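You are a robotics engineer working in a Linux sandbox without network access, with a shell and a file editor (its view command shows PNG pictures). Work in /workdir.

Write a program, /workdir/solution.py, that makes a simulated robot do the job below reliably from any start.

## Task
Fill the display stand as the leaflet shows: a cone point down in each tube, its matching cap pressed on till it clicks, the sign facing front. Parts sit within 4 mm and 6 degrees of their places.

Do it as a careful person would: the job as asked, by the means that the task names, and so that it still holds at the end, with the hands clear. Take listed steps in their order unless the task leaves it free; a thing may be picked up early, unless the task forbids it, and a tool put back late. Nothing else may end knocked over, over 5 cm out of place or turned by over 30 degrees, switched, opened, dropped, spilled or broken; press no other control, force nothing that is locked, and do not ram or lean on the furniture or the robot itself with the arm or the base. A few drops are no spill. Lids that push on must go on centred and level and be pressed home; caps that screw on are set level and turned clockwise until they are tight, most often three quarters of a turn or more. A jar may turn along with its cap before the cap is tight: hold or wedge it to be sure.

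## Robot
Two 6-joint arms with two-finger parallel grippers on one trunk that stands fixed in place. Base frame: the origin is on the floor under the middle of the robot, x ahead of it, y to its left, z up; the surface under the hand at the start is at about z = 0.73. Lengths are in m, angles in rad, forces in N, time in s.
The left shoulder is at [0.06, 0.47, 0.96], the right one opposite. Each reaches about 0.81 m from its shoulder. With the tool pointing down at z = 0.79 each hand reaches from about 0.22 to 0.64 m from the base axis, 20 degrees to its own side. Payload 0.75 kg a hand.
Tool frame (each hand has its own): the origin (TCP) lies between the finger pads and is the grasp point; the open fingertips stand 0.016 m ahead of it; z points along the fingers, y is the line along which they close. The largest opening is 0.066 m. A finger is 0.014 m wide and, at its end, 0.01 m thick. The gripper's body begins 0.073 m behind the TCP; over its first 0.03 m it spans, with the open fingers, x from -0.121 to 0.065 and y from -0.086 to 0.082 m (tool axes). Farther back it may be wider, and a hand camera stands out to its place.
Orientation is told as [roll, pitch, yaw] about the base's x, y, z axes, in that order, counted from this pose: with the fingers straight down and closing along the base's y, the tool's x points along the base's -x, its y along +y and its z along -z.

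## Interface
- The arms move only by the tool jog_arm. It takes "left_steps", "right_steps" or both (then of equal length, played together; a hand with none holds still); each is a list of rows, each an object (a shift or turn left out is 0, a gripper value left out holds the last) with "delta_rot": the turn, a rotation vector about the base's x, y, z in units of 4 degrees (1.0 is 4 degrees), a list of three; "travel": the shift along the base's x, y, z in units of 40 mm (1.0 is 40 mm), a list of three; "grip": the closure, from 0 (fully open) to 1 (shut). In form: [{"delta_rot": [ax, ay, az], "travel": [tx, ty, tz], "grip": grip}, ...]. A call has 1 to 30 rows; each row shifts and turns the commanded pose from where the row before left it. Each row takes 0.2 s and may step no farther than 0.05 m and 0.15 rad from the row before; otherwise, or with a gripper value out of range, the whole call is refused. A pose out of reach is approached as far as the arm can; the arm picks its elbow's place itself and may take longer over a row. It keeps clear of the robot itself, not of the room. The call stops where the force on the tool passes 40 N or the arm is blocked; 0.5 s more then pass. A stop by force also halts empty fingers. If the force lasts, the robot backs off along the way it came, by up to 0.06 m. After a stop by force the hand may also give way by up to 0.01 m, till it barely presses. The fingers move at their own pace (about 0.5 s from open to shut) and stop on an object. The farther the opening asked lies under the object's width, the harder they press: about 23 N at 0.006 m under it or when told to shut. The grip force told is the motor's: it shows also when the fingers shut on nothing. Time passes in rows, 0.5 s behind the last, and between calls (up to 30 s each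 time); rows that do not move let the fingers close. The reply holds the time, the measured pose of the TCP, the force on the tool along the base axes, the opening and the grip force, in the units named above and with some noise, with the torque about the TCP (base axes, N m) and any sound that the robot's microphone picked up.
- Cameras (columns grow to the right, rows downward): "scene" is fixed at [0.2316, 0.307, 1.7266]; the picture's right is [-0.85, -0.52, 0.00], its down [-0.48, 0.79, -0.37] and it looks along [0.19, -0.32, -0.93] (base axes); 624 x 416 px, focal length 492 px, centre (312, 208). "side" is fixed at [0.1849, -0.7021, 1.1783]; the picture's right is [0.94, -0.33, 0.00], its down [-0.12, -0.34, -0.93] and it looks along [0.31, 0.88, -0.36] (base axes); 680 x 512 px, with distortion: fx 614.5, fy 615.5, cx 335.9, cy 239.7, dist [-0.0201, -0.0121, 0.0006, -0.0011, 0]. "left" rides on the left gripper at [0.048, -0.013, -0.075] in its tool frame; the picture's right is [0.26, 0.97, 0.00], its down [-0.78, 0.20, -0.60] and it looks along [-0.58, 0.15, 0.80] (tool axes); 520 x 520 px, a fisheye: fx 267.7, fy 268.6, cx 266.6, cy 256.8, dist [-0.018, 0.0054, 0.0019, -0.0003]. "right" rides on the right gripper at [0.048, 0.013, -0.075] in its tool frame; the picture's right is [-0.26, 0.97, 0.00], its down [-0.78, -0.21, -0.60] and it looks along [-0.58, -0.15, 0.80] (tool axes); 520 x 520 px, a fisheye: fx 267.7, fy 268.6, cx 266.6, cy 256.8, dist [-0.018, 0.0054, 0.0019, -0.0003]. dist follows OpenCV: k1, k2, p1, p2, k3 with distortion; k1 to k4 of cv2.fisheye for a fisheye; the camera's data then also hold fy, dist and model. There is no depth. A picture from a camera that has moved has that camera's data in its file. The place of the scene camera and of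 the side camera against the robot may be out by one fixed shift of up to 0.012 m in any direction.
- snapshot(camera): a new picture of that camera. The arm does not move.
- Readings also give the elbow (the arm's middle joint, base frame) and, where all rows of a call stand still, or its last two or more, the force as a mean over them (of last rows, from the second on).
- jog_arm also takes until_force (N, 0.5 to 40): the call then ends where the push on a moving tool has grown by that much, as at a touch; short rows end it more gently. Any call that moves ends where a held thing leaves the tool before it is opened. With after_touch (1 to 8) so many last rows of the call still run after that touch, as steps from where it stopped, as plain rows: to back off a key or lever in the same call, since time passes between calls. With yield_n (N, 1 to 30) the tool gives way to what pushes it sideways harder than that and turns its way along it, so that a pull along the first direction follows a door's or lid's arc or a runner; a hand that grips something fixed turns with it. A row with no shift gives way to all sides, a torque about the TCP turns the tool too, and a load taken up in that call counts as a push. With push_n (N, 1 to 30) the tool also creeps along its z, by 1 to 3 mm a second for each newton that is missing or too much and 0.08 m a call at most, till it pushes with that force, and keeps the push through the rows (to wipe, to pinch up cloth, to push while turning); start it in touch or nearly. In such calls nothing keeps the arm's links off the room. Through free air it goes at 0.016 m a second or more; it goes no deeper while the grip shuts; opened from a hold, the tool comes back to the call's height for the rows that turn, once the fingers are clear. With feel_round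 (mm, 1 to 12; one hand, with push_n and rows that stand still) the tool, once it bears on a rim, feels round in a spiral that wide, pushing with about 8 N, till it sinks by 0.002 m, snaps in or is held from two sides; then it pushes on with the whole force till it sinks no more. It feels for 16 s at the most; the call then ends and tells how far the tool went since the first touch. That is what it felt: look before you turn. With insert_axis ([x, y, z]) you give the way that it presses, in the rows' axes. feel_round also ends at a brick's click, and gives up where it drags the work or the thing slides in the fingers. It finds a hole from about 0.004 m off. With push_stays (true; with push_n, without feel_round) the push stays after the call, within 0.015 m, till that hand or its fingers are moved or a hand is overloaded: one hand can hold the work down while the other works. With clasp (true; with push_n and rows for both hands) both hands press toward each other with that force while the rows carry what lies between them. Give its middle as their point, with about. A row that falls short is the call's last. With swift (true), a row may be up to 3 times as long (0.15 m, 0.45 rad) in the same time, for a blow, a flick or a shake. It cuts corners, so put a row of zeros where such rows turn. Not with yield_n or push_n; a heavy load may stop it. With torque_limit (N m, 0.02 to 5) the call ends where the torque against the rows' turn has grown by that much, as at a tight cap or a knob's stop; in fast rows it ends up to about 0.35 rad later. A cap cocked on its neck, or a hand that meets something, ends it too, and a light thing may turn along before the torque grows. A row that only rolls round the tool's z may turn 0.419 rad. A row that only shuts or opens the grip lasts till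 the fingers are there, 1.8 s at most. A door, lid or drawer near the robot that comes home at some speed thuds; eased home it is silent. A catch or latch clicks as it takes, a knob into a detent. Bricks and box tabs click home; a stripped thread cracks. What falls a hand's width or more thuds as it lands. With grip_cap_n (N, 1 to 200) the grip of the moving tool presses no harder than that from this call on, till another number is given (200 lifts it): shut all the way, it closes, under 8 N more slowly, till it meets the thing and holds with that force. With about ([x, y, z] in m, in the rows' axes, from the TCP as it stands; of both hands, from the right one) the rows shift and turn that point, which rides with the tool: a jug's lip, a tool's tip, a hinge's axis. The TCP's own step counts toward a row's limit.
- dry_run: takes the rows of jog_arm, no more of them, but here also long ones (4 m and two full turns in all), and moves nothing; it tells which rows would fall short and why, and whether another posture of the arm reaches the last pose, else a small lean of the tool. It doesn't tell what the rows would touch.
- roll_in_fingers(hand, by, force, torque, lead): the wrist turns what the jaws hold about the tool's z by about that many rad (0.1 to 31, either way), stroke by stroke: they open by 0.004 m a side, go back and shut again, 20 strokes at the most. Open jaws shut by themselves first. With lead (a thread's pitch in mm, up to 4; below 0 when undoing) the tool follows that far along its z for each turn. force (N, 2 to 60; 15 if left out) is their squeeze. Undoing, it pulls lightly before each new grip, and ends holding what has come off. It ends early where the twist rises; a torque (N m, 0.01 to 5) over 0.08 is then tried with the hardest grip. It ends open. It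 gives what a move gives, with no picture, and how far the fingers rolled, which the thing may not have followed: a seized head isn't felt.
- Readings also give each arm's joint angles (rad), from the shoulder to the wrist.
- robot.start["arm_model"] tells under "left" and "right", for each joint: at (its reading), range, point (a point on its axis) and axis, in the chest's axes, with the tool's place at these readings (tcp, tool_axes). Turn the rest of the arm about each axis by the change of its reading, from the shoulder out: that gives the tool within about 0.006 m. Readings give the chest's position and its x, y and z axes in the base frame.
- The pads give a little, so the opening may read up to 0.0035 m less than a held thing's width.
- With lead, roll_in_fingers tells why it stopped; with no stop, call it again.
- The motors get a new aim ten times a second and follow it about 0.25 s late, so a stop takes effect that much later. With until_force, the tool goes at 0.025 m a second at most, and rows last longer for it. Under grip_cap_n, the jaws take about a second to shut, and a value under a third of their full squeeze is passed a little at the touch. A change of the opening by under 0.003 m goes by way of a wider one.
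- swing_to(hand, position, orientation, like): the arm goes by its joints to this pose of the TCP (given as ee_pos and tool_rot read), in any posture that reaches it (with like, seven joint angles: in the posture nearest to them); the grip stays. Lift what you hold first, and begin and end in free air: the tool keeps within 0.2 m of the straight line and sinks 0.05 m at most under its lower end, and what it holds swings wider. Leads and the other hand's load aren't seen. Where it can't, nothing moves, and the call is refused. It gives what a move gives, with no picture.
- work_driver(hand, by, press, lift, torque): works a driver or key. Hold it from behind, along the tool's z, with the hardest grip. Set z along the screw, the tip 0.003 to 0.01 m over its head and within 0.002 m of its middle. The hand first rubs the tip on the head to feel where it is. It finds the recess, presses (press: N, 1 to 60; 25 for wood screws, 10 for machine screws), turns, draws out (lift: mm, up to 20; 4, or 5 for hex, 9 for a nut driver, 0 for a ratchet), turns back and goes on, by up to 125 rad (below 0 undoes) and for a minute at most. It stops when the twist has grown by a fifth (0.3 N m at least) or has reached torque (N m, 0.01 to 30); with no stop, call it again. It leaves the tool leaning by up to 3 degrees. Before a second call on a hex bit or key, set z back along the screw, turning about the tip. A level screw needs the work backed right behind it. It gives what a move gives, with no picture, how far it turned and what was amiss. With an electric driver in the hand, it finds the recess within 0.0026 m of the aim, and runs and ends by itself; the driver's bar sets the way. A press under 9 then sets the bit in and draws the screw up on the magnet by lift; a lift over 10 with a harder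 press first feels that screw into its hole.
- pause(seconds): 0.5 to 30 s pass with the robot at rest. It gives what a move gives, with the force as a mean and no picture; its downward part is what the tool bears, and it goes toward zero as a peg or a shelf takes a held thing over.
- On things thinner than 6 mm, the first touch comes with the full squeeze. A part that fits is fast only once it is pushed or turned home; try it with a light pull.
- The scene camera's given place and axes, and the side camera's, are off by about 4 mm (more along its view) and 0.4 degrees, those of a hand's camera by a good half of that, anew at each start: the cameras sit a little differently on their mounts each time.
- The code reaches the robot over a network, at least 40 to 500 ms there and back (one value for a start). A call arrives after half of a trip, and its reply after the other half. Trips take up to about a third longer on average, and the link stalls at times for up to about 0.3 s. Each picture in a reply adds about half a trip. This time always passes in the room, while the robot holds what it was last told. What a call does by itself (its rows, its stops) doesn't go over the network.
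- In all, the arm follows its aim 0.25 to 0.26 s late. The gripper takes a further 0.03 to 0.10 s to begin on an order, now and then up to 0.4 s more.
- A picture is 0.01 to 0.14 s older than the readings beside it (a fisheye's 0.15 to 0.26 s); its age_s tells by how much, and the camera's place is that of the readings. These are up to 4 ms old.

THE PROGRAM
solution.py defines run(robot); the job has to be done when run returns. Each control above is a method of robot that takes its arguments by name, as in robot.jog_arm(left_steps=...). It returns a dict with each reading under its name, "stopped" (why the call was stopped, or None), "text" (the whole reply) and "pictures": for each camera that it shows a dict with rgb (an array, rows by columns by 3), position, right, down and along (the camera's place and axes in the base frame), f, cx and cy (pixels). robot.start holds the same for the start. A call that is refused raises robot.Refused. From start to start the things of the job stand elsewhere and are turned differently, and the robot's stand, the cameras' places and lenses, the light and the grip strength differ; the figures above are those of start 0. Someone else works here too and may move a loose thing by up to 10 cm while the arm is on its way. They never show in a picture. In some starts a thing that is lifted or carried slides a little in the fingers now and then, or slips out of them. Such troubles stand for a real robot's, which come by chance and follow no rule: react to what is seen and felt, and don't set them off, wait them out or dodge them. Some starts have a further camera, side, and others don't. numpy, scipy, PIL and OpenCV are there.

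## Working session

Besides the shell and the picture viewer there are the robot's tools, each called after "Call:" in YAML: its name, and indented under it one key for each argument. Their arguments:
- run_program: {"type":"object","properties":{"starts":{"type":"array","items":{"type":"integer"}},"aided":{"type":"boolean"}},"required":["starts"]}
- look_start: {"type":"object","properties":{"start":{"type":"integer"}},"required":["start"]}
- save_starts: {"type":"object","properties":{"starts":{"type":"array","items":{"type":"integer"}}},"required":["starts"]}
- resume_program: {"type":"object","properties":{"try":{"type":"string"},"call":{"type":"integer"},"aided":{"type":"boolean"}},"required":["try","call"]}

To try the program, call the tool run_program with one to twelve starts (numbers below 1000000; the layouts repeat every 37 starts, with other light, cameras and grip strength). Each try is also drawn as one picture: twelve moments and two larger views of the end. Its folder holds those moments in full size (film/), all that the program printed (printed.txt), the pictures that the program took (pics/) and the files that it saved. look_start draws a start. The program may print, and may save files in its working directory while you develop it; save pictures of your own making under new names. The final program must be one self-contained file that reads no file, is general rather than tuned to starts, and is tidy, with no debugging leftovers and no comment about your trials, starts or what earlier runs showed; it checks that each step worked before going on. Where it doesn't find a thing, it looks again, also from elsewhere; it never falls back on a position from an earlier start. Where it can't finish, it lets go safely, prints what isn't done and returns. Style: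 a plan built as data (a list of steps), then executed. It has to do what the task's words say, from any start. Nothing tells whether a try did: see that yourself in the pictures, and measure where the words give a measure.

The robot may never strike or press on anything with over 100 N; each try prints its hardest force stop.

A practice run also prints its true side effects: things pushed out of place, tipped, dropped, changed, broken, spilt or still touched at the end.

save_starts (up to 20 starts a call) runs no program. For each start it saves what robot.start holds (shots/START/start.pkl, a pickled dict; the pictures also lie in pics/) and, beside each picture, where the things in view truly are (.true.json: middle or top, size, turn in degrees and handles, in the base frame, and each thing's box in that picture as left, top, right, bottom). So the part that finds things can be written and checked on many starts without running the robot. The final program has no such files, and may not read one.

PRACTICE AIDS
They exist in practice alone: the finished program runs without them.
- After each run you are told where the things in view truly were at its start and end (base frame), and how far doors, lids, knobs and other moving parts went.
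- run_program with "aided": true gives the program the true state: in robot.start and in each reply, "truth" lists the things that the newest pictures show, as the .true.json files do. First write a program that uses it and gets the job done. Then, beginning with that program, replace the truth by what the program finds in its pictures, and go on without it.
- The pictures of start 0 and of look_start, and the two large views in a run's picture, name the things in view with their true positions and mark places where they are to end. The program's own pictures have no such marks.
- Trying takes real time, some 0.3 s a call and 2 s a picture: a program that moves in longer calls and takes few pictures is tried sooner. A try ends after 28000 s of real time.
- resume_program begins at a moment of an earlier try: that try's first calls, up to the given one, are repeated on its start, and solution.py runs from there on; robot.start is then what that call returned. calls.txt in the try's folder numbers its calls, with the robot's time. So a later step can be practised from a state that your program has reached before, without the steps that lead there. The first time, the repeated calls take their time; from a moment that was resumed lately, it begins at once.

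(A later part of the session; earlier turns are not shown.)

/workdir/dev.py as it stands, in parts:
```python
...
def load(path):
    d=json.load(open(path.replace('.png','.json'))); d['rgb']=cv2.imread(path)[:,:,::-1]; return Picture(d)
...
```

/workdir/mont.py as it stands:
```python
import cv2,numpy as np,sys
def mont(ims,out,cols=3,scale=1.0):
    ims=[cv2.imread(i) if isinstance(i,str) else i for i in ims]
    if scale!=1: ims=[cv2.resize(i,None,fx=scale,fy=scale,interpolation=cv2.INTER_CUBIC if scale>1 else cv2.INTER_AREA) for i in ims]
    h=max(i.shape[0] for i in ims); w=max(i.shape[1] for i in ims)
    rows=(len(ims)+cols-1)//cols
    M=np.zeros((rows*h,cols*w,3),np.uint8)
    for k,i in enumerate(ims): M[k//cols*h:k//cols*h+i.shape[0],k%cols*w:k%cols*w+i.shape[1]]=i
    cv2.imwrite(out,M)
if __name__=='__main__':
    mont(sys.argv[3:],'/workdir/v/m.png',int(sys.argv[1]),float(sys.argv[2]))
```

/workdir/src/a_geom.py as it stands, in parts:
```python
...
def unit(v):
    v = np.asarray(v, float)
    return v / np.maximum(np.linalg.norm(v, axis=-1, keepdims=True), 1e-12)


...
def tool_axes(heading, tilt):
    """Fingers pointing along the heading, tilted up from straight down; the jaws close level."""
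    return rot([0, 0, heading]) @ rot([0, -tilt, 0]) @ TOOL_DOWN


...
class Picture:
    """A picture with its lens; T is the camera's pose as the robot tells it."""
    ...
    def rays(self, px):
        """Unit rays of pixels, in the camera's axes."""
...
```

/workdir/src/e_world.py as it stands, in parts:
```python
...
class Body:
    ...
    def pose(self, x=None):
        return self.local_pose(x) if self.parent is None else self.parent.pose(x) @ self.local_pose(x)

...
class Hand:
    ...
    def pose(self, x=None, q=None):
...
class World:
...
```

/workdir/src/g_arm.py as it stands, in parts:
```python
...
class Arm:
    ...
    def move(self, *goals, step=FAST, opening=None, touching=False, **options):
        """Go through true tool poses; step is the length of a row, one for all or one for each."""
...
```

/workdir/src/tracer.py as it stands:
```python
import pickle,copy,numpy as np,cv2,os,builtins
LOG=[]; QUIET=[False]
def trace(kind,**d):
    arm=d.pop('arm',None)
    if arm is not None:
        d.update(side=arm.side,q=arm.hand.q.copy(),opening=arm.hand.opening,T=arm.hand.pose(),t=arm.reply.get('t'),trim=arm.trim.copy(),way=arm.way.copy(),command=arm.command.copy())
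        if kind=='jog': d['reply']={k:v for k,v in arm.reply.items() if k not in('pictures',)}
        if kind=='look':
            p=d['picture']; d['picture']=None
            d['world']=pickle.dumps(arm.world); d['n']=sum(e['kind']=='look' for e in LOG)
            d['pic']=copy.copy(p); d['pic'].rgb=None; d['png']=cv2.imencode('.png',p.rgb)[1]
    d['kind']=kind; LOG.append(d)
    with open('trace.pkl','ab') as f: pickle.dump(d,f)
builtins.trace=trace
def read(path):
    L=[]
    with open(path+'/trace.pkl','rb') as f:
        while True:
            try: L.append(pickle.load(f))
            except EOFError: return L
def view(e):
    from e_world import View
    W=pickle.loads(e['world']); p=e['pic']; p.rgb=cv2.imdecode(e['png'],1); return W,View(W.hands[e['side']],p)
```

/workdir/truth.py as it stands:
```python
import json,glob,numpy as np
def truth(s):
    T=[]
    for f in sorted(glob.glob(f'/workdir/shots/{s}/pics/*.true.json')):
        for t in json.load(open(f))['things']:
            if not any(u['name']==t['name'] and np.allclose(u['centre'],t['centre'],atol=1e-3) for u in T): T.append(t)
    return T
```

View /workdir/start0/pics/000_scene.png

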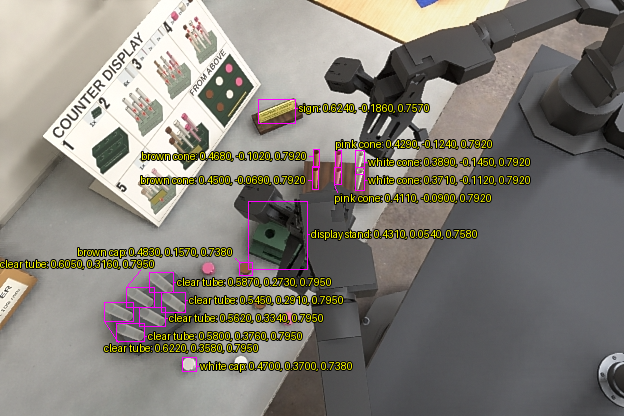

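```bash
cd /workdir; python mont.py 3 0.9 shots/{1,5,13}/pics/000_left.png shots/{1,5,13}/pics/000_right.png; python - <<'E'
from exp import *
for s in range(37):
    T=truth(s); st=[t for t in T if 'stand' in t['name']][0]; sg=[t for t in T if 'sign' in t['name']][0]
    co=np.mean([t['centre'] for t in T if 'cone' in t['name']],0); tu=np.mean([t['centre'] for t in T if 'tube' in t['name']],0)
    print(s,'stand',st['centre'][:2],st['yaw'],'sign',sg['centre'][:2],sg['yaw'],'cones',co[:2].round(2),'tubes',tu[:2].round(2))
E
```

```text
0 stand [0.431, 0.054] -172.0 sign [0.624, -0.186] -123.0 cones [ 0.42 -0.11] tubes [0.58 0.32]
1 stand [0.381, 0.033] 172.0 sign [0.504, -0.279] -114.0 cones [ 0.53 -0.14] tubes [0.47 0.27]
2 stand [0.544, 0.002] -89.0 sign [0.435, -0.271] -60.0 cones [ 0.57 -0.14] tubes [0.58 0.24]
3 stand [0.343, 0.14] -57.0 sign [0.509, -0.208] -55.0 cones [ 0.35 -0.06] tubes [0.54 0.26]
4 stand [0.418, -0.018] -71.0 sign [0.356, -0.216] -116.0 cones [ 0.5  -0.19] tubes [0.55 0.17]
5 stand [0.399, 0.091] -171.0 sign [0.405, -0.307] -110.0 cones [ 0.49 -0.12] tubes [0.5  0.31]
6 stand [0.427, 0.131] -87.0 sign [0.584, -0.183] -128.0 cones [ 0.44 -0.04] tubes [0.59 0.29]
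7 stand [0.362, 0.084] -80.0 sign [0.372, -0.294] -113.0 cones [ 0.32 -0.14] tubes [0.46 0.29]
8 stand [0.416, -0.028] -20.0 sign [0.437, -0.308] -97.0 cones [ 0.36 -0.19] tubes [0.52 0.23]
9 stand [0.352, 0.024] -122.0 sign [0.282, -0.181] -88.0 cones [ 0.44 -0.2 ] tubes [0.52 0.24]
10 stand [0.365, 0.074] -3.0 sign [0.503, -0.299] -75.0 cones [ 0.38 -0.1 ] tubes [0.52 0.1 ]
11 stand [0.345, 0.0] -89.0 sign [0.259, -0.211] -58.0 cones [ 0.44 -0.15] tubes [0.48 0.23]
12 stand [0.496, 0.101] -84.0 sign [0.491, -0.25] -85.0 cones [ 0.46 -0.08] tubes [0.66 0.33]
13 stand [0.556, 0.018] -178.0 sign [0.56, -0.216] -104.0 cones [ 0.37 -0.09] tubes [0.52 0.22]
14 stand [0.549, 0.034] 50.0 sign [0.524, -0.289] -111.0 cones [ 0.48 -0.14] tubes [0.65 0.3 ]
15 stand [0.461, 0.043] 163.0 sign [0.382, -0.182] -55.0 cones [ 0.55 -0.13] tubes [0.6  0.29]
16 stand [0.323, 0.041] -30.0 sign [0.452, -0.284] -118.0 cones [ 0.37 -0.12] tubes [0.49 0.29]
17 stand [0.406, 0.082] 13.0 sign [0.418, -0.251] -84.0 cones [ 0.47 -0.1 ] tubes [0.58 0.28]
18 stand [0.29, 0.029] -10.0 sign [0.268, -0.288] -93.0 cones [ 0.46 -0.13] tubes [0.48 0.23]
19 stand [0.474, 0.05] 23.0 sign [0.545, -0.3] -108.0 cones [ 0.53 -0.14] tubes [0.59 0.27]
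20 stand [0.458, 0.089] 42.0 sign [0.57, -0.222] -126.0 cones [ 0.51 -0.09] tubes [0.56 0.3 ]
21 stand [0.504, 0.029] 89.0 sign [0.523, -0.241] -108.0 cones [ 0.36 -0.15] tubes [0.58 0.24]
22 stand [0.308, -0.02] 102.0 sign [0.468, -0.324] -99.0 cones [ 0.42 -0.17] tubes [0.53 0.22]
23 stand [0.558, -0.013] -87.0 sign [0.555, -0.302] -54.0 cones [ 0.53 -0.17] tubes [0.65 0.17]
24 stand [0.392, -0.016] -115.0 sign [0.575, -0.186] -86.0 cones [ 0.38 -0.18] tubes [0.57 0.11]
25 stand [0.401, 0.091] -94.0 sign [0.481, -0.274] -68.0 cones [ 0.5  -0.14] tubes [0.54 0.2 ]
26 stand [0.444, 0.018] -119.0 sign [0.364, -0.358] -76.0 cones [ 0.42 -0.15] tubes [0.5  0.23]
27 stand [0.389, 0.126] -136.0 sign [0.519, -0.181] -85.0 cones [ 0.46 -0.06] tubes [0.57 0.3 ]
28 stand [0.439, 0.037] -123.0 sign [0.388, -0.204] -90.0 cones [ 0.51 -0.15] tubes [0.6  0.15]
29 stand [0.495, 0.02] -95.0 sign [0.348, -0.256] -125.0 cones [ 0.58 -0.17] tubes [0.52 0.25]
30 stand [0.45, -0.014] -120.0 sign [0.544, -0.31] -123.0 cones [ 0.52 -0.17] tubes [0.55 0.25]
31 stand [0.454, 0.025] 69.0 sign [0.452, -0.332] -123.0 cones [ 0.41 -0.17] tubes [0.57 0.23]
32 stand [0.437, 0.058] 92.0 sign [0.37, -0.308] -100.0 cones [ 0.36 -0.1 ] tubes [0.47 0.29]
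33 stand [0.364, 0.044] -69.0 sign [0.478, -0.256] -58.0 cones [ 0.41 -0.12] tubes [0.49 0.3 ]
34 stand [0.38, 0.075] -120.0 sign [0.406, -0.209] -121.0 cones [ 0.37 -0.09] tubes [0.48 0.35]
35 stand [0.455, 0.039] -4.0 sign [0.485, -0.305] -101.0 cones [ 0.5  -0.11] tubes [0.63 0.26]
36 stand [0.48, 0.086] 35.0 sign [0.528, -0.179] -97.0 cones [ 0.37 -0.1 ] tubes [0.55 0.3 ]
```

View /workdir/v/m.png

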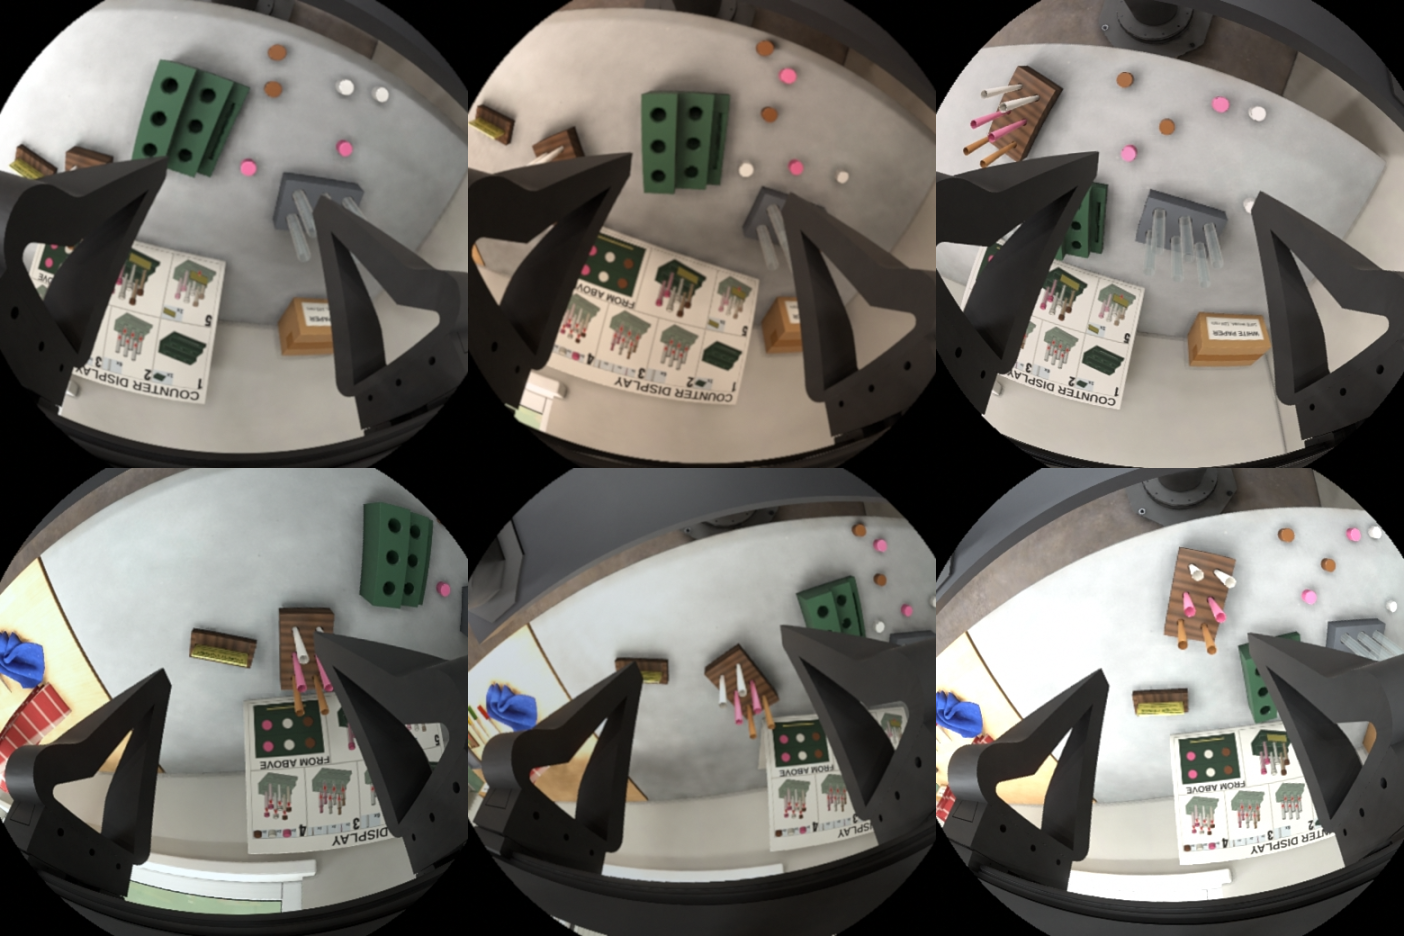

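```bash
cd /workdir; cat > t27.py <<'E'
from exp import *
st=pickle.load(open('shots/0/start.pkl','rb'))
p=Picture(st['pictures']['scene']); a=cv2.resize(p.rgb[0:240,20:280,::-1],None,fx=3,fy=3,interpolation=cv2.INTER_CUBIC)
p=Picture(st['pictures']['side']); b=p.rgb[:,:,::-1]
mont([a,b],'v/m.png',2)
print([s for s in range(37) if os.path.exists(f'shots/{s}/pics/000_side.png')])
E
python t27.py
```

```text
[0, 1, 2, 3, 4, 5, 6, 7, 8, 9, 10, 11, 12, 13, 14, 15, 16, 17, 18, 19, 20, 21, 22, 23, 24, 25, 26, 27, 28, 29, 30, 31, 32, 33, 34, 35, 36]
```

View /workdir/v/m.png

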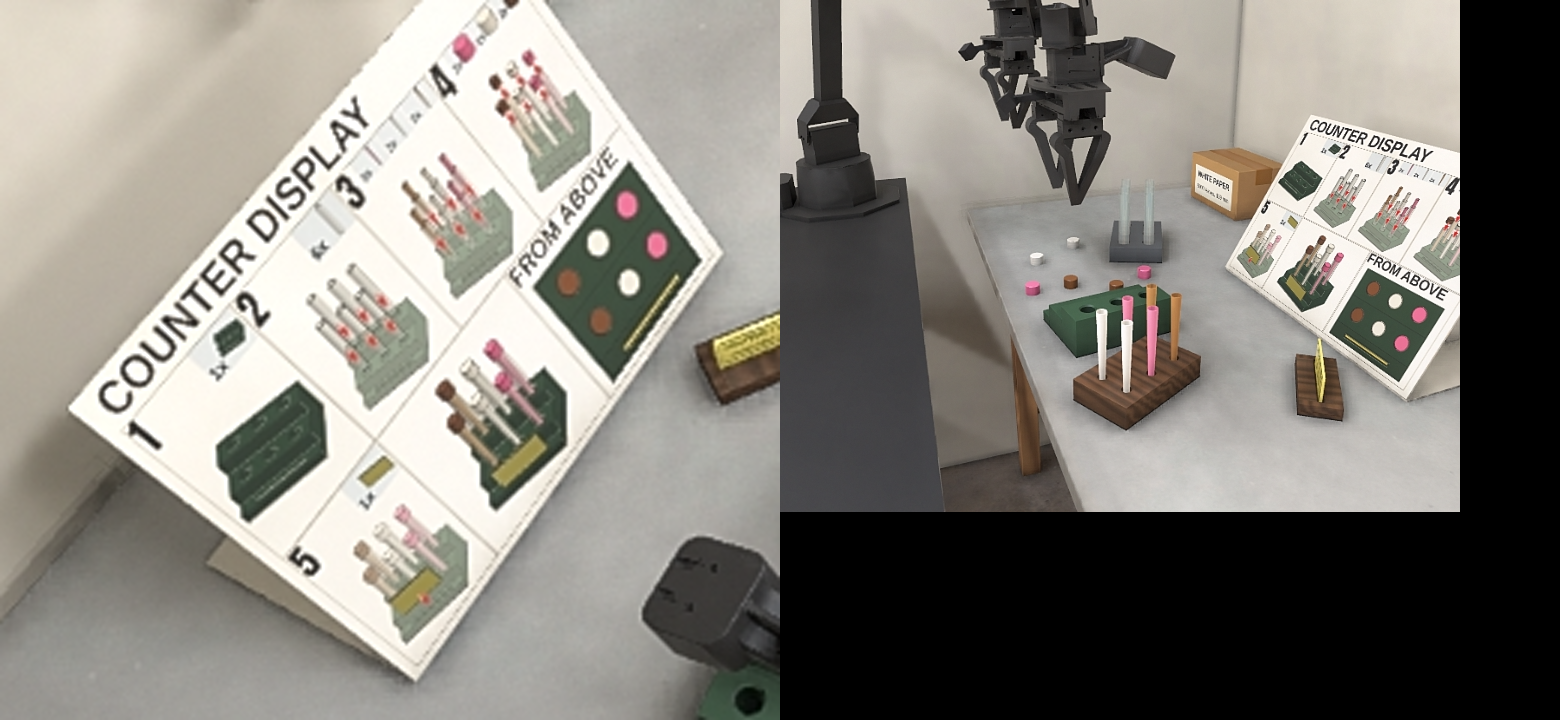

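```bash
cd /workdir; cat > t28.py <<'E'
from exp import *
st=pickle.load(open('shots/0/start.pkl','rb'))
A=Picture(st['pictures']['scene']); B=Picture(st['pictures']['side'])
sc=lambda p:(np.array(p)+.5)/3-.5+[20,0]
def tri(a,b):
    M=np.zeros((3,3)); v=np.zeros(3)
    for P,px in ((A,sc(a)),(B,np.array(b)-[780,0])):
        d=P.T[:3,:3]@P.rays(px); N=np.eye(3)-np.outer(d,d); M+=N; v+=N@P.T[:3,3]
    return np.linalg.solve(M,v)
TL,BL,BR=tri((69,408),(1310,115)),tri((414,681),(1226,269)),tri((723,252),(1408,400))
print(TL,BL,BR,np.linalg.norm(TL-BL),np.linalg.norm(BR-BL))
u=unit(BR-BL); v=unit(TL-BL); print(u,v,u@v,np.degrees(np.arccos(v[2])))
n=np.cross(u,v)
for name,p in dict(TL=(533,293),BL=(613,381),BR=(703,261),TR=(626,158),b1=(568,282),b0=(601,321),w1=(597,242),w0=(630,282),p1=(626,205),p0=(657,245),y0=(626,347),y1=(677,278)).items():
    d=A.T[:3,:3]@A.rays(sc(p)); X=A.T[:3,3]+d*((BL-A.T[:3,3])@n)/(d@n); print(name,((X-BL)@np.array([u,v]).T).round(4))
E
python t28.py
```

```text
[0.8413 0.1819 0.9978] [0.6961 0.1765 0.735 ] [ 0.7096 -0.2424  0.7382] 0.30027704527919247 0.4191318627565589
[ 0.0323 -0.9995  0.0076] [0.4836 0.0178 0.8751] 0.004419188652823058 28.94379207776406
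TL [0.2673 0.1114]
BL [0.2709 0.0117]
BR [0.3986 0.0095]
TR [0.3959 0.1184]
b1 [0.2944 0.0943]
b0 [0.2952 0.0521]
w1 [0.3336 0.0952]
w0 [0.335 0.052]
p1 [0.3721 0.0946]
p0 [0.3733 0.0524]
y0 [0.2978 0.0204]
y1 [0.3702 0.0199]
```

```bash
cd /workdir
cat > solution.py <<'E'
import sys; sys.path.insert(0,'/workdir')
from exp import *
def run(robot):
    W=World(); A={h:Arm(robot,W,h) for h in SIDE}
    for h in SIDE:
        A[h].move(pose(tool_axes(-SIDE[h]*.5,0),[.25,-SIDE[h]*.56,1.05]))
    out={c:robot.snapshot(camera=c)['pictures'][c] for c in robot.start['pictures']}
    pickle.dump((robot.start,out,A['right'].reply),open('parked.pkl','wb'))
E
python - <<'E'
from exp import *
for s in range(0,37,3):
    st=pickle.load(open(f'shots/{s}/start.pkl','rb')); d=st['pictures']['scene']; e=st['pictures']['side']
    print(s,np.round(d['position'],2),np.round(d['along'],2),round(d['f']),d['rgb'].shape,np.round(e['position'],2),np.round(e['along'],2),st['left_ee_pos'],st['right_ee_pos'])
E
```

```text
0 [0.23 0.31 1.73] [ 0.19 -0.32 -0.93] 492 (416, 624, 3) [ 0.18 -0.7   1.18] [ 0.31  0.88 -0.36] [0.327, 0.1369, 1.0359] [0.3351, -0.1142, 1.0034]
3 [ 0.41 -0.19  2.08] [-0.06  0.16 -0.99] 572 (416, 624, 3) [ 0.09 -0.68  1.17] [ 0.32  0.87 -0.37] [0.4178, 0.3297, 0.9965] [0.2884, -0.033, 1.0525]
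6 [0.29 0.11 1.73] [ 0.17  0.   -0.98] 422 (416, 624, 3) [ 0.08 -0.61  1.18] [ 0.52  0.78 -0.35] [0.4776, 0.3655, 0.9957] [0.2814, -0.0694, 1.0534]
9 [0.5  0.2  1.69] [-0.08 -0.25 -0.97] 422 (416, 624, 3) [ 0.26 -0.74  1.05] [ 0.17  0.96 -0.2 ] [0.2849, 0.0544, 1.0583] [0.3855, -0.2538, 0.9858]
12 [0.38 0.39 1.71] [ 0.11 -0.31 -0.94] 474 (416, 624, 3) [ 0.11 -0.68  1.18] [ 0.37  0.84 -0.39] [0.3469, 0.2339, 0.9931] [0.3346, -0.1152, 1.009]
15 [0.36 0.18 1.7 ] [ 0.14 -0.17 -0.98] 450 (416, 624, 3) [ 0.31 -0.66  1.14] [ 0.23  0.89 -0.39] [0.3298, 0.1293, 1.0151] [0.3797, -0.1751, 0.9851]
18 [ 0.11 -0.26  2.03] [ 0.19  0.19 -0.96] 572 (416, 624, 3) [ 0.18 -0.59  1.47] [ 0.16  0.61 -0.78] [0.3225, 0.1472, 1.0466] [0.2645, -0.1193, 1.0693]
21 [0.48 0.1  1.71] [-0.07 -0.19 -0.98] 347 (416, 624, 3) [-0.22 -0.47  1.17] [ 0.8   0.52 -0.31] [0.3425, 0.0909, 1.0243] [0.378, -0.1784, 1.0047]
24 [ 0.19 -0.17  1.69] [ 0.25  0.13 -0.96] 413 (416, 624, 3) [ 0.15 -0.76  1.07] [ 0.32  0.93 -0.2 ] [0.3405, 0.0982, 1.0093] [0.4189, -0.2735, 0.9846]
27 [0.49 0.32 1.7 ] [-0.08 -0.25 -0.97] 440 (416, 624, 3) [ 0.03 -0.93  1.32] [ 0.32  0.86 -0.39] [0.3389, 0.2461, 1.0892] [0.3483, -0.0596, 0.9821]
30 [0.69 0.17 1.67] [-0.19 -0.25 -0.95] 450 (416, 624, 3) [ 0.21 -1.14  1.1 ] [ 0.25  0.95 -0.19] [0.2864, 0.0465, 1.0689] [0.3122, -0.167, 1.0718]
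33 [0.51 0.12 2.09] [-0.09 -0.06 -0.99] 572 (416, 624, 3) [-0.24 -0.41  1.21] [ 0.78  0.5  -0.36] [0.3783, 0.178, 0.9975] [0.3307, -0.1263, 1.016]
36 [0.55 0.32 2.07] [-0.08 -0.23 -0.97] 572 (416, 624, 3) [ 0.22 -1.05  1.29] [ 0.14  0.93 -0.34] [0.3091, 0.1738, 1.0818] [0.3315, -0.1236, 0.9857]
```

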